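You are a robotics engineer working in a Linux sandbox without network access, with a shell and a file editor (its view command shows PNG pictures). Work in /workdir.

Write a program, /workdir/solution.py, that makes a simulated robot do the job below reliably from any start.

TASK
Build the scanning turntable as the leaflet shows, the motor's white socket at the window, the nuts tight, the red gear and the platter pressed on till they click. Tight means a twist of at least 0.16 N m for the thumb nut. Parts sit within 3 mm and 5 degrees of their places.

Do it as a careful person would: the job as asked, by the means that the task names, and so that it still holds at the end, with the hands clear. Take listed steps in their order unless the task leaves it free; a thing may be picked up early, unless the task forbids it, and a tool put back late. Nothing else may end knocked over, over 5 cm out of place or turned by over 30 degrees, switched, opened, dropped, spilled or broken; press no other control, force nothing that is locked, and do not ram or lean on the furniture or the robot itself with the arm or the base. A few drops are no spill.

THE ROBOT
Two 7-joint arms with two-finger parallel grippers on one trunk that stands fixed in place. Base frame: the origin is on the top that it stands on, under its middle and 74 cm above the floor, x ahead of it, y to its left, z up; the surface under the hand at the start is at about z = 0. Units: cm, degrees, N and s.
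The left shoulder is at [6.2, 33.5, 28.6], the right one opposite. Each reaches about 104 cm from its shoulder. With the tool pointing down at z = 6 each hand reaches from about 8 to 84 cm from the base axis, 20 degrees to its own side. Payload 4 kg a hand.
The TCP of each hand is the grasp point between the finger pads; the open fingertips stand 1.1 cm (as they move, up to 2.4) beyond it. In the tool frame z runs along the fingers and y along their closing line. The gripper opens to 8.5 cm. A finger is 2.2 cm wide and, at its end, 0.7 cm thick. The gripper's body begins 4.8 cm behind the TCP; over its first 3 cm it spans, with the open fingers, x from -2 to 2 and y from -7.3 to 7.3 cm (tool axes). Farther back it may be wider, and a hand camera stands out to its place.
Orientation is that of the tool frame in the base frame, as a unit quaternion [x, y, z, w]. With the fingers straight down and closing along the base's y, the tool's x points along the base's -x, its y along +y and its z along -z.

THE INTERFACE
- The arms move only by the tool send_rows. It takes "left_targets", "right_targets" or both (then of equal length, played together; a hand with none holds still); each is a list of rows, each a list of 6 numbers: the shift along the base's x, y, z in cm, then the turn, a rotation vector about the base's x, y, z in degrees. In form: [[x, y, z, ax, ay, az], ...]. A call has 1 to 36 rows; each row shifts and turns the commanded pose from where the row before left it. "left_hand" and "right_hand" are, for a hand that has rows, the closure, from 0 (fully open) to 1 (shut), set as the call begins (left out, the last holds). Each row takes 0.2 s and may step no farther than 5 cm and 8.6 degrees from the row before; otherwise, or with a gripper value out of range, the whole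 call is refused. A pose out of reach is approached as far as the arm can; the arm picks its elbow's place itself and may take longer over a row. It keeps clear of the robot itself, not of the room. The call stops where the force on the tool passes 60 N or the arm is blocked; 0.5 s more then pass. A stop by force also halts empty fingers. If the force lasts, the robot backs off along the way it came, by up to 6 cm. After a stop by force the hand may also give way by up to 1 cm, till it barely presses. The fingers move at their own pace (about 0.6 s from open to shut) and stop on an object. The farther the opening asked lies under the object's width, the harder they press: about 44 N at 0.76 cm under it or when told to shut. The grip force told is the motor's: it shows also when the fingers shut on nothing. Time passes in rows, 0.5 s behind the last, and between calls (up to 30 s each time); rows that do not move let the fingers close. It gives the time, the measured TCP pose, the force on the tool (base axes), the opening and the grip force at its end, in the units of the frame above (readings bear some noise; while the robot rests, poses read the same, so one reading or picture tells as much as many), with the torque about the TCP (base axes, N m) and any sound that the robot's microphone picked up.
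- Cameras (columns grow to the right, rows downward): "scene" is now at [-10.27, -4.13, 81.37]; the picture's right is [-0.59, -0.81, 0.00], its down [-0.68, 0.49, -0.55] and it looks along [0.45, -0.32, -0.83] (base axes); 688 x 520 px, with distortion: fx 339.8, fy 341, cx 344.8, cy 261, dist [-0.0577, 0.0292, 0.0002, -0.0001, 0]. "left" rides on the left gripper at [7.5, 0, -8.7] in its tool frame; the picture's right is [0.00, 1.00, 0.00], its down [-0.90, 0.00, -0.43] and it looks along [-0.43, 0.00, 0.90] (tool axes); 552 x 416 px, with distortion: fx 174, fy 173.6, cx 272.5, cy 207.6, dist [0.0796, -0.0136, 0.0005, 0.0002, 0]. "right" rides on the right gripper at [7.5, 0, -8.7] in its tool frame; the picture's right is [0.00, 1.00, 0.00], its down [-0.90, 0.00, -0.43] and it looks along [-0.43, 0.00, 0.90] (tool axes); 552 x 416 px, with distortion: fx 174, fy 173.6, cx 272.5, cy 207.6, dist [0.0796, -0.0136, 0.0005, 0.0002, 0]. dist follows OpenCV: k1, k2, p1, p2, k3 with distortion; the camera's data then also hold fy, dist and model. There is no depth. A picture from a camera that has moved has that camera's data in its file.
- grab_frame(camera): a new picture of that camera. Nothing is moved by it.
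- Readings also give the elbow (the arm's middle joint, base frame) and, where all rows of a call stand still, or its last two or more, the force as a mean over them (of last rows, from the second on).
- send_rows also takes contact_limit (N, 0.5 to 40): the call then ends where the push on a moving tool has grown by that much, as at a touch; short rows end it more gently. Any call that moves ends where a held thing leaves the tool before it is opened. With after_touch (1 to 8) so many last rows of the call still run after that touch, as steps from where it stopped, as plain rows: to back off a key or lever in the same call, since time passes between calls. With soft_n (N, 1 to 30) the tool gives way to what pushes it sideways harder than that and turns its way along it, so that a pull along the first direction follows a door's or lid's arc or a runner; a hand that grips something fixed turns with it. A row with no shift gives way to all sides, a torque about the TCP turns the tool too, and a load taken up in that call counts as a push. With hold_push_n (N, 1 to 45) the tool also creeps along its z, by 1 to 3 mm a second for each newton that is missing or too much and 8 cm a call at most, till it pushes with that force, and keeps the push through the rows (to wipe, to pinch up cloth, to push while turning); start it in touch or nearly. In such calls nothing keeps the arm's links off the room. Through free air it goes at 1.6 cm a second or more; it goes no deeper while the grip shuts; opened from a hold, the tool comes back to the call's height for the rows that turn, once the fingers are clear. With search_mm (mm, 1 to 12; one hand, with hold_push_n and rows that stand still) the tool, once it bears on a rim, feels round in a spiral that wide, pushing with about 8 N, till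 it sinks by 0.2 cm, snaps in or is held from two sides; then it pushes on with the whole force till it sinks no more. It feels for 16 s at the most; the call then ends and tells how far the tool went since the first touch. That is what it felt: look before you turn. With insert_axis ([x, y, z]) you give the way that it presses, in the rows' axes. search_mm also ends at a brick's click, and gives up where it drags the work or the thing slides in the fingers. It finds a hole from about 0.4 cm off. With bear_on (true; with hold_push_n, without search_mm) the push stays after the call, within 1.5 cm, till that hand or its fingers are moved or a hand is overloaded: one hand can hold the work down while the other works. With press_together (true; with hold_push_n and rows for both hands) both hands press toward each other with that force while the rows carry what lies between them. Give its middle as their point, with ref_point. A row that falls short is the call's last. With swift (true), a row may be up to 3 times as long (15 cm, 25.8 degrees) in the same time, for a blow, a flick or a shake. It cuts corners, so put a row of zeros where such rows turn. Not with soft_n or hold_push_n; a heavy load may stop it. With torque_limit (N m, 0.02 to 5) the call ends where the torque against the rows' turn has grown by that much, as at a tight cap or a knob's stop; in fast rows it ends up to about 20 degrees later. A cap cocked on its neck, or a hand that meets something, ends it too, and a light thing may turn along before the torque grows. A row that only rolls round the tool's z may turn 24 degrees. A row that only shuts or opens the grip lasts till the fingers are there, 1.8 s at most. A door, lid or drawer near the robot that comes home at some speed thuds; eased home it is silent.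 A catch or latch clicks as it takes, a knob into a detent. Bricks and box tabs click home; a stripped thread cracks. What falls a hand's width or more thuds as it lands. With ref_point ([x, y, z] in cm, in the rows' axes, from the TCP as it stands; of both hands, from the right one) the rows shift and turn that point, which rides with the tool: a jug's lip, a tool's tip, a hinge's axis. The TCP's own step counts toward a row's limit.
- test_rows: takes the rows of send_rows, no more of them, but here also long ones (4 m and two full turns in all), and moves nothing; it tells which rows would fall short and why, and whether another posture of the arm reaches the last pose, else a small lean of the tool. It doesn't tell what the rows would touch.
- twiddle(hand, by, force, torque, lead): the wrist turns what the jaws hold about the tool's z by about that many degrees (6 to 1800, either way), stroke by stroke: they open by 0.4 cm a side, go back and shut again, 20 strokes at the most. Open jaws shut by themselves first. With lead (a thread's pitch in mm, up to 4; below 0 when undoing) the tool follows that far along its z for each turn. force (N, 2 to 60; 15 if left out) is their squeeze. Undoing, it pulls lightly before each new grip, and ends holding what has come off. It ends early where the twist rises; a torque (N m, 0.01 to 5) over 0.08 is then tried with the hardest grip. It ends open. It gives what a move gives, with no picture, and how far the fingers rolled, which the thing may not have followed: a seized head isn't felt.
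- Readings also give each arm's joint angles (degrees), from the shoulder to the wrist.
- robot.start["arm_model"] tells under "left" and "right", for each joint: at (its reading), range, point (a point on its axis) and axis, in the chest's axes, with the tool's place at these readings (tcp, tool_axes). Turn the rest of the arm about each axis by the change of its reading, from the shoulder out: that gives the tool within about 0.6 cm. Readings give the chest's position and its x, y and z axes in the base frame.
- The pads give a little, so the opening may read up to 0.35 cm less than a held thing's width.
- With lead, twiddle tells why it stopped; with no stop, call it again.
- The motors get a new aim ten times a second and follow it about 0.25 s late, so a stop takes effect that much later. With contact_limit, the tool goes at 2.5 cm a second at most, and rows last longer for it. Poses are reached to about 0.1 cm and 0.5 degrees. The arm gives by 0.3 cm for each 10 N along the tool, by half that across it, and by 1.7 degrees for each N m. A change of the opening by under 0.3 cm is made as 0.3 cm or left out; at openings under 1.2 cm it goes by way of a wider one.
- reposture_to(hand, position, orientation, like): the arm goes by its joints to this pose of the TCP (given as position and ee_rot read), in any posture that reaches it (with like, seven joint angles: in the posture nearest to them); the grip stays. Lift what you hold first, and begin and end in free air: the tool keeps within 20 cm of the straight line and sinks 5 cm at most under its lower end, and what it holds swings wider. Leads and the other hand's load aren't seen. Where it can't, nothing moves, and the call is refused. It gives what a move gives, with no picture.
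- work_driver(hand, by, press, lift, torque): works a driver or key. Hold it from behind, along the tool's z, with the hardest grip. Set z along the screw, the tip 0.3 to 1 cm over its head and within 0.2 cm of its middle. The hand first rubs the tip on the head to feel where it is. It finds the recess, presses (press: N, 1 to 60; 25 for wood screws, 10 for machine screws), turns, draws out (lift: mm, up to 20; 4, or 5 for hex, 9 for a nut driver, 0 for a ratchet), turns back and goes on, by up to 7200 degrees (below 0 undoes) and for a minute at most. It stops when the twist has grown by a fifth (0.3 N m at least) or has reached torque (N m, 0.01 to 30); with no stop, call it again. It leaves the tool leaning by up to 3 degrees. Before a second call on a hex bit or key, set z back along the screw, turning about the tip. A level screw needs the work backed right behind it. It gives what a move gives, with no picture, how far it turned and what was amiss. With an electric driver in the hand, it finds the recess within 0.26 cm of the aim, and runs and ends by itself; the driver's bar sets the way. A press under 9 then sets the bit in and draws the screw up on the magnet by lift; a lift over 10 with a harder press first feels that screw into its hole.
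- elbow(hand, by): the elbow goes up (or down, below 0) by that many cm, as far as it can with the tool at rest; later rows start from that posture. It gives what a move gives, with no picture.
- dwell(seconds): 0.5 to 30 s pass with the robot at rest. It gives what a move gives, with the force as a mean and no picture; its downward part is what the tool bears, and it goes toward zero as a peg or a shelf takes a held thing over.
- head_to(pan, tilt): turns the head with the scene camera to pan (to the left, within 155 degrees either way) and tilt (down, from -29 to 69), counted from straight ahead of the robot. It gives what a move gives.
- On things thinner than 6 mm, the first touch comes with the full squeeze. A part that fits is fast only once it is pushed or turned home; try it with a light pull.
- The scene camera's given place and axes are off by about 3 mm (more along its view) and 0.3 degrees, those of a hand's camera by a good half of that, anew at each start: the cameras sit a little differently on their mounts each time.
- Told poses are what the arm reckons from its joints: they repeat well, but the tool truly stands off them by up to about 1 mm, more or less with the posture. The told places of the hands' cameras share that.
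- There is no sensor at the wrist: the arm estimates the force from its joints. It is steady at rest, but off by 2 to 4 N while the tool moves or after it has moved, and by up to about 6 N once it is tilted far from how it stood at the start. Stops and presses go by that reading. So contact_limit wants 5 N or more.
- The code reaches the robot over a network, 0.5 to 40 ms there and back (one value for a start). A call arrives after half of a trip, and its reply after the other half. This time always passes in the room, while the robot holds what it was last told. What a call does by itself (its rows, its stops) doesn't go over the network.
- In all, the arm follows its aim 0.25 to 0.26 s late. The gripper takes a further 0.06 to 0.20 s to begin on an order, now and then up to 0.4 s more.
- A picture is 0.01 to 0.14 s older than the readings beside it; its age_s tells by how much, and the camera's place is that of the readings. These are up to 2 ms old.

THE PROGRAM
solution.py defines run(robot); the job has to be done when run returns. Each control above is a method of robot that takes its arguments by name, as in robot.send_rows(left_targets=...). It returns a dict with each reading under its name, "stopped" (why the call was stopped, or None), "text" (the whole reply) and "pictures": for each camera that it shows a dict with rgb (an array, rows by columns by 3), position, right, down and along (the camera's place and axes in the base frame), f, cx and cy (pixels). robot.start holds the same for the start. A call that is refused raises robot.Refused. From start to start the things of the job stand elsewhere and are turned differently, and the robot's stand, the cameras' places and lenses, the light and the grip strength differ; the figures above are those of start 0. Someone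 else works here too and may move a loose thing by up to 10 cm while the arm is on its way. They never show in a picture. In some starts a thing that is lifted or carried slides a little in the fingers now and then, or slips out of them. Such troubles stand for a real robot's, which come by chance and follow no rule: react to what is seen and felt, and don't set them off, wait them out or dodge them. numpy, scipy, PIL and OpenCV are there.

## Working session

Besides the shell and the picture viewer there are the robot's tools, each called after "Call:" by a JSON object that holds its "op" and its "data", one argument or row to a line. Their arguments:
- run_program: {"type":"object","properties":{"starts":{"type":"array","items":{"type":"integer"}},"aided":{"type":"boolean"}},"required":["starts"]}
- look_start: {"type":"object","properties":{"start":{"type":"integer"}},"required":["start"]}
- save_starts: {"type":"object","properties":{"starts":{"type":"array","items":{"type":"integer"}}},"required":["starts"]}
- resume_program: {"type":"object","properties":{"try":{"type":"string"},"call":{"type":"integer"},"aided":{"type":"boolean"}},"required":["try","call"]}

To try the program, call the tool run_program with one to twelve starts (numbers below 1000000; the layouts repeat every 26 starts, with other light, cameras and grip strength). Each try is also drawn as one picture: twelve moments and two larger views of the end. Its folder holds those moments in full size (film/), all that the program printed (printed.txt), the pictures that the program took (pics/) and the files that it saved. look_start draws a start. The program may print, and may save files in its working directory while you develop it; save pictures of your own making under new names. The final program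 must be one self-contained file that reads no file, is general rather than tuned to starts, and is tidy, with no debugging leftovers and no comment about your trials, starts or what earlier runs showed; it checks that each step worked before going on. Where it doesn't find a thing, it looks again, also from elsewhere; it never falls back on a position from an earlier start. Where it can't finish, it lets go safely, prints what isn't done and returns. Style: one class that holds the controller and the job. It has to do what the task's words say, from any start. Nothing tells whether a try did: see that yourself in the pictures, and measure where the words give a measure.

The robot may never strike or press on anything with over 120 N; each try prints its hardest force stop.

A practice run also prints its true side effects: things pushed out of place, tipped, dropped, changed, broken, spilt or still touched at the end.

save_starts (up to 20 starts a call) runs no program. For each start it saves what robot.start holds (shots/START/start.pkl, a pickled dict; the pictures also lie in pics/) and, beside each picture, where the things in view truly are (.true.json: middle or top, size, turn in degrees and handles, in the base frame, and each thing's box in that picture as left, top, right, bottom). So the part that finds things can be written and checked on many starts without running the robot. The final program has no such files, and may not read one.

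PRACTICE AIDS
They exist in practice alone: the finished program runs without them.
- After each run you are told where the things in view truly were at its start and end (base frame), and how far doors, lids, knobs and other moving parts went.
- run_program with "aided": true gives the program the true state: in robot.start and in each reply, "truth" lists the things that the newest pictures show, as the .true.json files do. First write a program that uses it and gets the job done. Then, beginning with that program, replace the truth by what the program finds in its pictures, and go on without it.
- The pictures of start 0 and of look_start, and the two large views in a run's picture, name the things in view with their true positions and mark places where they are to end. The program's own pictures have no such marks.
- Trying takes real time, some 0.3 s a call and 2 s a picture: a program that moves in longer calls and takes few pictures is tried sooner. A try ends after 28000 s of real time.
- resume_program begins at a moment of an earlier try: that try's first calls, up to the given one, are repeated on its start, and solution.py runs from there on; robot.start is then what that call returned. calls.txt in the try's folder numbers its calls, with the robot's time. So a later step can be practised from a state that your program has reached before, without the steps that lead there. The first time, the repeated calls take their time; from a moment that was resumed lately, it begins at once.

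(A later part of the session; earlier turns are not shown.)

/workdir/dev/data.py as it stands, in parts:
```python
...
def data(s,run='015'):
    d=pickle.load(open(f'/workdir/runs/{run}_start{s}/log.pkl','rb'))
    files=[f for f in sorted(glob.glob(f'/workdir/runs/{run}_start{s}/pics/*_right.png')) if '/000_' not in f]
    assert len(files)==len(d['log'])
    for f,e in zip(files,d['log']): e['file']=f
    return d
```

View /workdir/v/a.png

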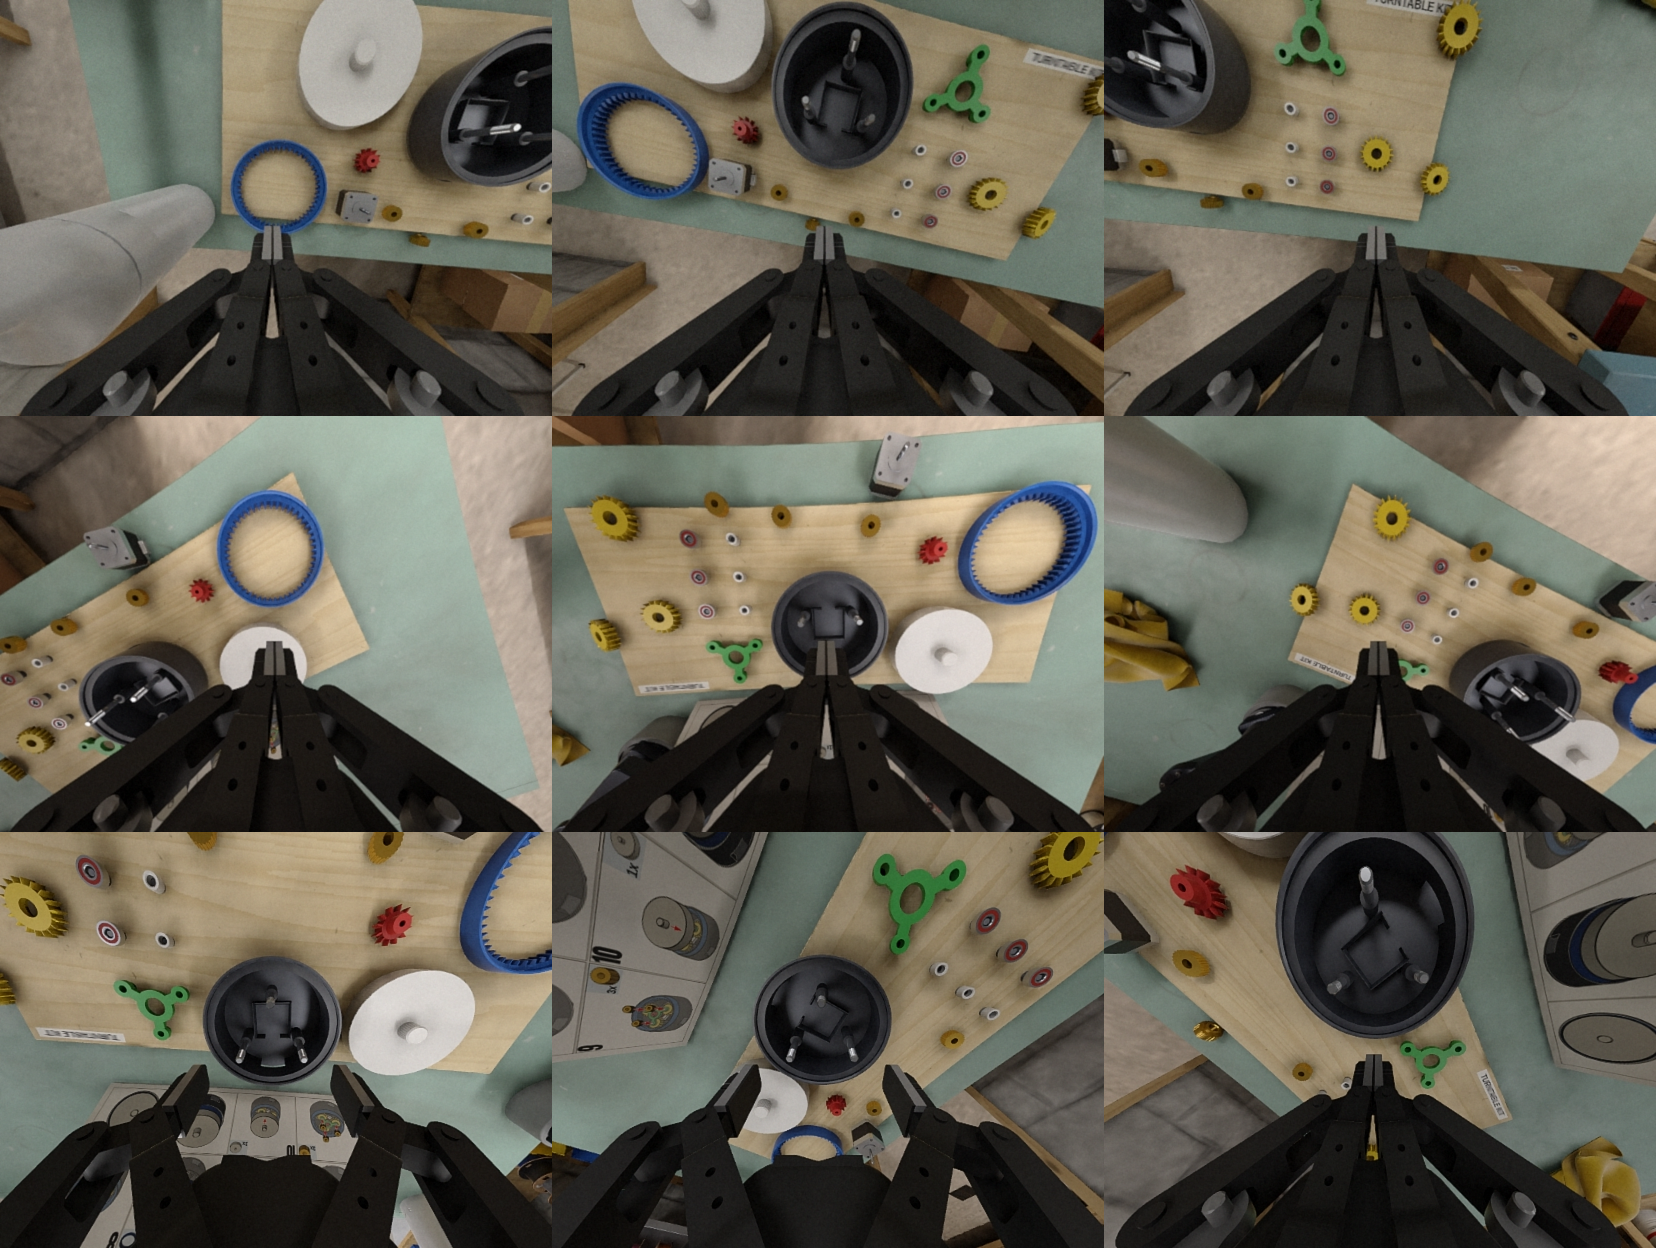

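```bash
cd /workdir; ls; ls dev; cat dev/p1_geom.py dev/p2_robot.py dev/lib.py
```

```text
dev
pics
runs
shots
solution.py
start0
v
__pycache__
base.py
cam.py
data.py
exp.py
gather.py
h0.npy
kin.py
lib.py
meas.py
mont.py
p1_geom.py
p2_robot.py
"""Builds the scanning turntable of the leaflet with a two-armed robot."""
from functools import lru_cache
from types import SimpleNamespace

import cv2
import numpy as np
from scipy.ndimage import map_coordinates
from scipy.optimize import least_squares
from scipy.spatial.transform import Rotation

# Lengths are in cm, angles in degrees, forces in N. A pose is a 4 x 4 matrix.

HANDS = ("left", "right")
UP = np.array([0.0, 0.0, 1.0])


# ---------------------------------------------------------------- geometry

def pose(position=(0, 0, 0), rotation=np.eye(3)):
    out = np.eye(4)
    out[:3, :3], out[:3, 3] = rotation, position
    return out


def shift(x=0.0, y=0.0, z=0.0):
    return pose((x, y, z))


def turn(x=0.0, y=0.0, z=0.0):
    """The pose that turns by this rotation vector."""
    return pose(rotation=Rotation.from_rotvec([x, y, z], degrees=True).as_matrix())


def inverse(frame):
    return pose(-frame[:3, :3].T @ frame[:3, 3], frame[:3, :3].T)


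def transform(frame, points):
    return np.asarray(points, float) @ frame[:3, :3].T + frame[:3, 3]


def unit(vectors):
    return vectors / np.maximum(np.linalg.norm(vectors, axis=-1, keepdims=True), 1e-9)


def polar(radius, angle, z=0.0):
    angle = np.radians(angle)
    return np.stack(np.broadcast_arrays(radius * np.cos(angle), radius * np.sin(angle), z), -1)


def bearing(vector):
    return np.degrees(np.arctan2(vector[1], vector[0]))


def wrap(angle, period=360.0):
    return (angle + period / 2) % period - period / 2


def tilt_of(frame):
    return np.degrees(np.arccos(np.clip(frame[2, 2], -1, 1)))


def apart(a, b):
    """The level distance between two poses."""
    return np.linalg.norm(a[:2, 3] - b[:2, 3])


def difference(start, end):
    """The shift and the rotation vector, in base axes, that lead from one pose to another."""
    rotation = Rotation.from_matrix(end[:3, :3] @ start[:3, :3].T)
    return np.r_[end[:3, 3] - start[:3, 3], rotation.as_rotvec(degrees=True)]


def nudged(frame, step):
    """The pose moved by a shift and a rotation vector about its own origin, in base axes."""
    return pose(frame[:3, 3] + step[:3], turn(*step[3:])[:3, :3] @ frame[:3, :3])


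def pointing_down(position, heading, lean=0.0):
    """A tool pose with the camera towards the heading; a positive lean lowers the camera."""
    return shift(*position) @ turn(z=heading) @ turn(x=180) @ turn(y=-lean)


# ---------------------------------------------------------------- pictures

def project(view, points):
    """The pixels at which a view shows these points; far outside if behind the lens."""
    local = transform(inverse(view.pose), points)
    depth = np.maximum(local[..., 2], 1e-3)
    x, y = np.clip(local[..., 0] / depth, -2.2, 2.2), np.clip(local[..., 1] / depth, -1.6, 1.6)
    k1, k2, p1, p2, k3 = view.dist
    r2 = np.minimum(x * x + y * y, 4.5)
    gain = 1 + r2 * (k1 + r2 * (k2 + r2 * k3))
    lens = np.stack([x * gain + 2 * p1 * x * y + p2 * (r2 + 2 * x * x),
                     y * gain + 2 * p2 * x * y + p1 * (r2 + 2 * y * y)], -1)
    return np.where(local[..., 2:] > 0.5, lens * view.focus + view.centre, -99.0)


def sample(image, pixels):
    """The image's values at these pixels, zero outside it."""
    flat = np.float32(pixels).reshape(-1, 2)
    padded = np.resize(flat, (-(-len(flat) // 1024), 1024, 2))
    values = cv2.remap(image, padded, None, cv2.INTER_LINEAR)
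    return values.reshape(-1, *image.shape[2:])[:len(flat)].reshape(pixels.shape[:-1] + image.shape[2:])


def grid(frame, half_x, half_y, step):
    """Points on the frame's x-y plane, rows along its y."""
    xs = np.arange(-round(half_x / step), round(half_x / step) + 1) * step
    ys = np.arange(-round(half_y / step), round(half_y / step) + 1) * step
    return transform(frame, np.stack(np.broadcast_arrays(xs[None], ys[:, None], 0.0), -1))


def ramp(value, low, high):
    """Rises from 0 at low to 1 at high."""
    return np.clip((value - low) / (high - low), 0, 1)


# ---------------------------------------------------------------- the robot's shape

FULL_GAP = 8.52
UPPER_ARM, FOREARM, HAND_LENGTH = 42.1, 31.4, 30.95


def fingertip(gap):
    """How far the fingertips stand beyond the TCP at this opening."""
    return np.sqrt(5.75 ** 2 - ((gap - 1.14) / 2) ** 2) - 3.25


def finger_boxes(gap):
    """Boxes (x0, x1, y0, y1, z0, z1) in the tool frame that enclose the fingers and the palm."""
    tip, pad = fingertip(gap), gap / 2
    steps = [(1.1, 0.8, 2.0, 0.0), (1.15, 1.15, 3.0, 2.0), (1.4, 1.7, 3.8, 3.0),
             (1.4, 2.5, 4.4, 3.8), (2.0, 3.1, tip + 4.8, 4.4)]
    fingers = [(-half, half, *sorted((side * pad, side * (pad + thick))), tip - back, tip - front)
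               for half, thick, back, front in steps for side in (-1, 1)]
    return fingers + [(-2.0, 2.0, -7.3, 7.3, -9.0, -4.8)]


def box_points(box, spacing):
    """Points on the faces of a box."""
    axes = [np.linspace(a, b, int(np.ceil((b - a) / spacing)) + 1) for a, b in np.reshape(box, (3, 2))]
    points = np.stack(np.meshgrid(*axes), -1).reshape(-1, 3)
    return points[(np.isclose(points, box[::2]) | np.isclose(points, box[1::2])).any(1)]


@lru_cache
def hand_points(gap):
    """Points all over the hand, with its camera and the wrist, in the tool frame."""
    *fingers, palm = finger_boxes(gap)
    body = [box_points(box, 2.0) for box in (palm, (5.5, 9.7, -1.8, 1.8, -12.5, -7.6))]
    rings = [polar(radius, np.arange(0, 360, 30), z)
             for radius, z in ((4.2, -7), (4.2, -11), (7.5, -16), (5.5, -22), (6.5, -28), (6.5, -35))]
    return np.vstack([box_points(box, 0.8) for box in fingers] + body + rings)


def heading_of(tool):
    return bearing(tool[:3, 1]) + 90


def arm_reaches(shoulder, tools):
    """Whether an arm with its elbow up takes these tool poses well inside its joints' ranges."""
    x, y, z, tcp = np.moveaxis(tools[..., :3, :], -1, 0)
    span = tcp - HAND_LENGTH * z - shoulder
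    length = np.linalg.norm(span, axis=-1, keepdims=True)
    along = span / length
    foot = (UPPER_ARM ** 2 - FOREARM ** 2 + length ** 2) / (2 * length)
    rise = unit(UP - along * along[..., 2:]) * np.sqrt(np.maximum(UPPER_ARM ** 2 - foot ** 2, 0))
    forearm = unit(span - along * foot - rise)
    hinge = np.cross(z, forearm)
    bend = np.degrees(np.arccos(np.clip((z * forearm).sum(-1), -1, 1)))
    roll = np.degrees(np.arctan2((hinge * x).sum(-1), (hinge * y).sum(-1)))
    return (length[..., 0] > 25.3) & (length[..., 0] < 72.3) & (bend > 18) & (bend < 110) & (abs(roll) < 145)


def sweep(shoulder, start, end):
    """Tool poses, a row apart, that lead round the shoulder from one pose to another."""
    def split(tool):
        offset, heading = tool[:3, 3] - shoulder, heading_of(tool)
        tilt = Rotation.from_matrix((inverse(pointing_down((0, 0, 0), heading)) @ tool)[:3, :3])
        return np.r_[np.hypot(*offset[:2]), bearing(offset), offset[2],
                     wrap(heading - bearing(offset)), tilt.as_rotvec(degrees=True)]

    first, last = split(start), split(end)
    change = last - first
    length = np.linalg.norm([change[0], np.radians(change[1]) * max(first[0], last[0]), change[2]])
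    rotation = np.hypot(change[1] + change[3], np.linalg.norm(change[4:]))
    count = max(1, int(np.ceil(max(length / 4.5, rotation / 8.0))))
    return [pointing_down(shoulder + polar(radius, around, height), around + roll) @ turn(*tilt)
            for radius, around, height, roll, *tilt in np.linspace(first, last, count + 1)[1:]]


def at_height(frame, height):
    return shift(z=height - frame[2, 3]) @ frame


# ---------------------------------------------------------------- the board

BOARD_HALF, BOARD_TOP = np.array([33.0, 14.2]), 1.2


def chroma(rgb):
    """Red over green, green over blue, and brightness, all as logarithms."""
    logs = np.log(rgb + 8)
    return np.stack([logs[..., 0] - logs[..., 1], logs[..., 1] - logs[..., 2], logs.mean(-1)], -1)


def find_board(view):
    """The board's pose in a view from the head, or None. Its -x end is the one with the blue ring."""
    step, area = 0.5, shift(42, 0, BOARD_TOP)
    points = grid(area, 62, 70, step)
    rgb = sample(view.rgb, project(view, points))
    colour = chroma(rgb)
    warm = np.float32(np.where(rgb.any(-1), np.clip(colour[..., 0], -0.12, 0.18), 0.03))
    patch = grid(np.eye(4), 40, 40, step)
    best = (0, None)
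    for yaw in range(0, 180, 2):
        local = transform(turn(z=-yaw), patch)[..., :2]
        beyond = abs(local) - BOARD_HALF
        sides = []
        for axis, sign in ((0, -1), (0, 1), (1, -1), (1, 1)):
            band = (abs(beyond[..., axis]) < 3) & (beyond[..., 1 - axis] < 0) & (sign * local[..., axis] > 0)
            kernel = np.float32(-np.sign(beyond[..., axis]) * band / band.sum() * 2)
            sides.append(cv2.filter2D(warm, -1, kernel - band * np.float32(kernel.sum() / band.sum())))
        score = np.mean(sides, 0) + np.sort(sides, 0)[:2].mean(0)
        if score.max() > best[0]:
            best = (score.max(), shift(*points.reshape(-1, 3)[score.argmax()][:2]) @ turn(z=yaw))
    score, board = best
    if score < 0.12:
        return None
    local = transform(inverse(board), points)
    blue = (colour[..., 1] < -0.3) & (abs(local[..., :2]) < BOARD_HALF + 3).all(-1)
    if blue.sum() < 20:
        return None
    return board @ turn(z=180 * (local[blue, 0].mean() > 0))
# loads the program's parts into one namespace
import glob,json,pickle
def source(): return ''.join(open(f).read() for f in sorted(glob.glob('/workdir/dev/p[0-9]_*.py')))
for _f in sorted(glob.glob('/workdir/dev/p[0-9]_*.py')): exec(compile(open(_f).read(),_f,'exec'))
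def mkview(p):
    u,_,vt=np.linalg.svd(np.array([p['right'],p['down'],p['along']],float).T)
    return SimpleNamespace(pose=pose(p['position'],u@vt),focus=np.array([p['f'],p['fy']]),centre=np.array([p['cx'],p['cy']]),dist=np.array(p['dist']),rgb=np.float32(p['rgb']))
def loadview(path):
    p=json.load(open(path[:-4]+'.json')); p['rgb']=cv2.imread(path)[:,:,::-1]; return mkview(p)
def start(s): return pickle.load(open(f'/workdir/shots/{s}/start.pkl','rb'))
def save(path,rgb,k=1):
    rgb=np.clip(rgb,0,255).astype('u1')
    if k!=1: rgb=cv2.resize(rgb,None,fx=k,fy=k,interpolation=cv2.INTER_CUBIC)
    cv2.imwrite(path,rgb[:,:,::-1])
```

```bash
cd /workdir; cat dev/gather.py dev/data.py
```

```text
import sys; sys.path.insert(0,'/workdir/dev')
from lib import *
STILL=[0.0]*6
class G:
    def __init__(s,robot):
        s.robot=robot; s.state=robot.start; s.hand='right'; s.log=[]
        s.sh={h:np.array([6,33*k,28.6]) for h,k in(('left',1),('right',-1))}
    def tool(s,h=None):
        h=h or s.hand; return pose(s.state[h+'_position'],Rotation.from_quat(s.state[h+'_ee_rot']).as_matrix())
    def follow(s,poses,gap=None):
        poses=[s.tool()]+poses; rows=[difference(a,b).tolist() for a,b in zip(poses,poses[1:])]
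        k={} if gap is None else {s.hand+'_hand':float(1-gap/FULL_GAP)}
        for i in range(0,len(rows),36): s.state=s.robot.send_rows(**{s.hand+'_targets':rows[i:i+36]},**k)
        e=difference(s.tool(),poses[-1])
        if abs(e).max()>.8 or s.state['stopped']: print('ERR',e.round(1),s.state['stopped'],s.state[s.hand+'_joint angles'],s.state['text'][-300:])
    def go(s,T,gap=None): s.follow(sweep(s.sh[s.hand],s.tool(),T),gap)
    def shot(s,tag,**k):
        r=s.robot.grab_frame(camera=s.hand); p=dict(r['pictures'][s.hand]); del p['rgb']
        s.log.append(dict(tag=tag,tool=s.tool(),gap=s.state[s.hand+'_finger_gap'],truth=r.get('truth'),joints=s.state[s.hand+'_joint angles'],time=s.state['time'],**k)); return r
    def spot(s,over,z,lean=-10):
        sh=s.sh[s.hand]; best=None; now=wrap(heading_of(s.tool())-bearing(s.tool()[:3,3]-sh))
        for psi in range(-120,121,15):
          for ln in (lean,lean-15):
            hd=bearing(over-sh[:2])+psi; T=pointing_down((0,0,0),hd,ln); p=over-transform(T,[7.5,0,-8.7])[:2]
            for d in (0,2,-2,4,-4,7,-7,10,-10):
                U=shift(*(p+d*unit(p-sh[:2])),z)@T
                c=abs(d)+.03*abs(psi-now)+.01*abs(psi)+.2*abs(ln-lean)
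                if (best is None or c<best[0]) and arm_reaches(sh,U):
                    q=transform(inverse(s.board)@U,hand_points(FULL_GAP))
                    if (q[:,1]-.55*q[:,2]).max()<13: best=(c,U)
        return best[1]
    def run(s):
        s.board=find_board(mkview(s.robot.start['pictures']['scene']))
        for h in HANDS:
            s.hand=h; s.follow([at_height(s.tool(),z) for z in np.linspace(s.tool()[2,3],41,5)[1:]])
        for h in HANDS:
            sh=s.sh[h]; opts=[(a,at_height(pointing_down(sh+polar(40,a),a),41)) for a in range(-35,36,10)]
            a,T=max([o for o in opts if transform(inverse(s.board),o[1][:3,3])[1]<36],key=lambda o:apart(o[1],s.board))
            if h=='right': a=bearing(s.board[:3,3]-sh)-20; T=at_height(pointing_down(sh+polar(38,a),a),38)
            s.state=s.robot.reposture_to(hand=h,position=T[:3,3].tolist(),orientation=Rotation.from_matrix(T[:3,:3]).as_quat().tolist(),like=[-a,15,0,80,0,85,0])
            print(h,a,s.state['time'],s.state[h+'_position'],s.state[h+'_joint angles'],s.state[h+'_elbow'],s.state['stopped'])
        s.hand='right'; seen={}
        def note(r):
            for x in r.get('truth',[]): seen[(x['name'],tuple(np.round(x['centre'])))]=x
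        for x in (-25,-12.5,0,12.5,25):
            s.go(s.spot(transform(s.board,[x,-5,0])[:2],19),0); note(s.shot('survey'))
        base=[x for x in seen.values() if x['name']=='turntable base'][0]; c=np.array(base['centre']); b=bearing(c-s.sh['right'])
        hs=sorted(wrap(base['yaw']+90+120*k-b) for k in range(3))
        for psi in hs: s.go(pointing_down([*c[:2],16],b+np.clip(psi,-135,135)),FULL_GAP); note(s.shot('base'))
        s.go(s.spot(c[:2],14,0),0); note(s.shot('basetop'))
        done=set(); parts=[]
        for x in seen.values():
            n=x['name']
            if not any(k in n for k in('gear','nut','motor','spacer','bearing','platter')) or (n in done and ('spacer' in n or 'bearing' in n)): continue
            if any(np.linalg.norm(np.subtract(x['centre'],y['centre']))<.5 for y in parts): continue
            done.add(n); parts.append(x)
        for x in sorted(parts,key=lambda x:transform(inverse(s.board),x['centre'])[0]):
            p=np.array(x['centre'][:2]); t=polar(4.5,bearing(p-s.sh['right'][:2])+90)[:2]
            for k in (-1,1): s.go(s.spot(p+k*t,14),0); s.shot('look',part=x)
        pickle.dump(dict(log=s.log,board=s.board,things=list(seen.values())),open('log.pkl','wb'))
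from lib import *
STARTS=[29,34,47,32,38,44,46,45]
def data(s,run='015'):
    d=pickle.load(open(f'/workdir/runs/{run}_start{s}/log.pkl','rb'))
    files=[f for f in sorted(glob.glob(f'/workdir/runs/{run}_start{s}/pics/*_right.png')) if '/000_' not in f]
    assert len(files)==len(d['log'])
    for f,e in zip(files,d['log']): e['file']=f
    return d
```

```bash
cd /workdir; cat dev/mont.py; cat dev/meas.py | head -80; python3 - <<'E'
import sys; sys.path.insert(0,'dev')
from data import *
d=data(29)
for t in d['things']: print(t)
for i,e in enumerate(d['log']): print(i,e['tag'],e['file'][-14:],e.get('part',{}).get('name'))
E
```

```text
import sys,cv2,numpy as np
# mont.py out scale cols x0,y0,x1,y1 files...
out,k,cols,box=sys.argv[1],float(sys.argv[2]),int(sys.argv[3]),sys.argv[4]
ims=[]
for f in sys.argv[5:]:
    im=cv2.imread(f)
    if box!='-':
        x0,y0,x1,y1=map(int,box.split(',')); im=im[y0:y1,x0:x1]
    im=cv2.resize(im,None,fx=k,fy=k,interpolation=cv2.INTER_CUBIC if k>1 else cv2.INTER_AREA)
    cv2.putText(im,f.split('/')[-1][:-4],(3,14),0,.5,(0,255,255),1); ims.append(im)
while len(ims)%cols: ims.append(ims[0]*0)
cv2.imwrite(out,np.vstack([np.hstack(ims[i:i+cols]) for i in range(0,len(ims),cols)]))
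from cam import *
from scipy.optimize import least_squares
from scipy.spatial.transform import Rotation as Rot
from scipy.ndimage import map_coordinates, gaussian_filter
import copy
def corr(c,h):
    d=copy.copy(c); d.p=c.p+h[:3]@c.R; d.R=Rot.from_rotvec(np.radians(h[3:])).as_matrix()@c.R; return d
def circ(x,y,z,r,a): return np.stack([x+r*np.cos(a),y+r*np.sin(a),z+0*a],-1)
def edges(c,P,P2,w,thr=3):
    u=c.proj(P); t=c.proj(P2)-u; t/=np.linalg.norm(t,axis=1)[:,None]; n=np.stack([-t[:,1],t[:,0]],1)
    s=np.arange(-w,w+.01,.25); g=u[:,None]+s[None,:,None]*n[:,None]
    im=gaussian_filter(c.rgb.astype(float),(.6,.6,0))
    v=np.stack([map_coordinates(im[...,k],[g[...,1],g[...,0]],order=3,mode='nearest') for k in range(3)],-1)
    d=np.linalg.norm(np.gradient(v,axis=1),axis=-1)*4
    i=d.argmax(1); ok=(i>0)&(i<len(s)-1)&(d.max(1)>thr)&(u[:,0]>3)&(u[:,0]<548)&(u[:,1]>3)&(u[:,1]<412)&(((P-c.p)@c.R[2])>1)
    i=np.clip(i,1,len(s)-2); k=np.arange(len(u)); a,b,cc=d[k,i-1],d[k,i],d[k,i+1]
    o=s[i]+.25*.5*(a-cc)/np.minimum(a-2*b+cc,-1e-9)
    return u+o[:,None]*n,n,ok
def ortho(c,x,y,z,half,K):
    a=np.arange(-half*K,half*K+1)/K; X,Y=np.meshgrid(x+a,y-a); uv=c.proj(np.stack([X,Y,X*0+z],-1)).astype('f4')
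    return cv2.remap(c.rgb,uv[...,0],uv[...,1],cv2.INTER_CUBIC)
def grid(im,half,K):
    im=im.copy(); n=int(half*K)
    for i in range(-int(half*2),int(half*2)+1):
        L=8 if i%2==0 else 4; p=int(round(n+i*K/2))
        cv2.line(im,(p,n-L),(p,n+L),(0,255,255),1); cv2.line(im,(n-L,p),(n+L,p),(0,255,255),1)
    return im
def fitc(cams,c0,h,fix=(),ws=(4,2.5,1.5,1.5),arc=None):
    c0=np.array(c0,float); a=np.linspace(0,2*np.pi,120,endpoint=False) if arc is None else np.radians(np.linspace(*arc,60))
    cs=[corr(c,h) for c in cams]; free=[i for i in range(4) if i not in fix]
    for w in ws:
        E=[edges(c,circ(*c0,a),circ(*c0,a+.01),w) for c in cs]
        def f(p):
            q=c0.copy(); q[free]=p
            return np.concatenate([((c.proj(circ(*q,a))-u)*n).sum(1)[ok] for c,(u,n,ok) in zip(cs,E)])
        r=least_squares(f,c0[free],loss='cauchy',f_scale=.3); c0[free]=r.x
    return c0.round(3),round(np.median(abs(r.fun)),2),len(r.fun)
def bundle(obs,circles,h0=np.zeros(6),ws=(4,2.5,1.5,1.5),fixz={}):
    C=np.array(circles,float); h=h0.copy(); a=np.linspace(0,2*np.pi,90,endpoint=False)
    for w in ws:
        E=[edges(corr(c,h),circ(*C[k],a),circ(*C[k],a+.01),w) for c,k in obs]
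        def f(p):
            h=p[:6]; Q=p[6:].reshape(-1,4)
            return np.concatenate([((corr(c,h).proj(circ(*Q[k],a))-u)*n).sum(1)[ok] for (c,k),(u,n,ok) in zip(obs,E)]+[h/[.2,.2,.3,.2,.2,.2]*.2]+[[(Q[k,2]-z)*30] for k,z in fixz.items() for _ in range(20)])
        r=least_squares(f,np.r_[h,C.ravel()],loss='cauchy',f_scale=.3); h=r.x[:6]; C=r.x[6:].reshape(-1,4)
    return h,C,np.median(abs(r.fun))
{'name': 'turntable base', 'centre': [45.3, -17.7, 5.6], 'size': [15.0, 15.0, 8.8], 'yaw': -2.0, 'tilt': 0, 'foot_top_z': [1.2, 10.0]}
{'name': 'turntable motor', 'centre': [32.8, -29.3, 4.3], 'size': [4.2, 4.8, 6.2], 'yaw': 88.0, 'tilt': 0, 'foot_top_z': [1.2, 7.4]}
{'name': 'nylon spacer', 'centre': [57.5, -30.0, 2.1], 'size': [1.4, 1.4, 1.0], 'yaw': -2.0, 'tilt': 0, 'foot_top_z': [1.6, 2.6]}
{'name': 'planet bearing', 'centre': [62.8, -30.1, 2.4], 'size': [2.2, 2.2, 0.7], 'yaw': -2.0, 'tilt': 0, 'foot_top_z': [2.0, 2.7]}
{'name': 'planet gear', 'centre': [79.0, -27.3, 1.5], 'size': [5.0, 4.9, 1.2], 'yaw': -69.0, 'tilt': 22, 'foot_top_z': [-0.3, 3.2]}
{'name': 'nylon spacer', 'centre': [57.6, -25.2, 2.1], 'size': [1.4, 1.4, 1.0], 'yaw': -2.0, 'tilt': 0, 'foot_top_z': [1.6, 2.6]}
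{'name': 'planet bearing', 'centre': [62.9, -25.3, 2.4], 'size': [2.2, 2.2, 0.7], 'yaw': -2.0, 'tilt': 0, 'foot_top_z': [2.0, 2.7]}
{'name': 'planet gear', 'centre': [69.6, -24.5, 1.8], 'size': [5.0, 4.9, 1.2], 'yaw': 159.0, 'tilt': 0, 'foot_top_z': [1.2, 2.4]}
{'name': 'nylon spacer', 'centre': [57.7, -20.4, 2.1], 'size': [1.4, 1.4, 1.0], 'yaw': -2.0, 'tilt': 0, 'foot_top_z': [1.6, 2.6]}
{'name': 'planet bearing', 'centre': [63.0, -20.5, 2.4], 'size': [2.2, 2.2, 0.7], 'yaw': -2.0, 'tilt': 0, 'foot_top_z': [2.0, 2.7]}
{'name': 'planet gear', 'centre': [77.7, -9.8, 1.8], 'size': [5.0, 4.9, 1.2], 'yaw': -99.0, 'tilt': 0, 'foot_top_z': [1.2, 2.4]}
{'name': 'ring gear', 'centre': [21.0, -27.9, 2.3], 'size': [14.2, 14.2, 2.1], 'yaw': 4.0, 'tilt': 0, 'foot_top_z': [1.2, 3.3]}
{'name': 'gear bridge', 'centre': [60.5, -11.9, 1.9], 'size': [8.5, 7.6, 1.3], 'yaw': -2.0, 'tilt': 0, 'foot_top_z': [1.2, 2.5]}
{'name': 'sun gear', 'centre': [33.4, -22.8, 2.6], 'size': [3.5, 3.5, 2.7], 'yaw': -2.0, 'tilt': 0, 'foot_top_z': [1.2, 3.9]}
{'name': 'thumb nut', 'centre': [39.0, -30.5, 1.9], 'size': [2.4, 2.4, 1.4], 'yaw': -2.0, 'tilt': 0, 'foot_top_z': [1.2, 2.6]}
{'name': 'thumb nut', 'centre': [45.0, -34.9, 1.2], 'size': [2.4, 2.4, 1.4], 'yaw': -2.0, 'tilt': 90, 'foot_top_z': [-0.5, 2.9]}
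0 survey /008_right.png None
1 survey /010_right.png None
2 survey /013_right.png None
3 survey /015_right.png None
4 survey /017_right.png None
5 base /020_right.png None
6 base /022_right.png None
7 base /025_right.png None
8 basetop /027_right.png None
9 look /029_right.png ring gear
10 look /032_right.png ring gear
11 look /034_right.png turntable motor
12 look /036_right.png turntable motor
13 look /038_right.png sun gear
14 look /041_right.png sun gear
15 look /043_right.png thumb nut
16 look /045_right.png thumb nut
17 look /048_right.png thumb nut
18 look /050_right.png thumb nut
19 look /052_right.png nylon spacer
20 look /054_right.png nylon spacer
21 look /057_right.png gear bridge
22 look /059_right.png gear bridge
23 look /061_right.png planet bearing
24 look /064_right.png planet bearing
25 look /066_right.png planet gear
26 look /068_right.png planet gear
27 look /071_right.png planet gear
28 look /073_right.png planet gear
29 look /075_right.png planet gear
30 look /077_right.png planet gear
```

```bash
cd /workdir; python3 dev/mont.py v/a.png 0.9 3 - runs/015_start29/pics/{008,010,013,015,017,020}_right.png; python3 dev/mont.py v/b.png 2 1 - runs/015_start29/pics/000_scene.png
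```

```text
(no output)
```

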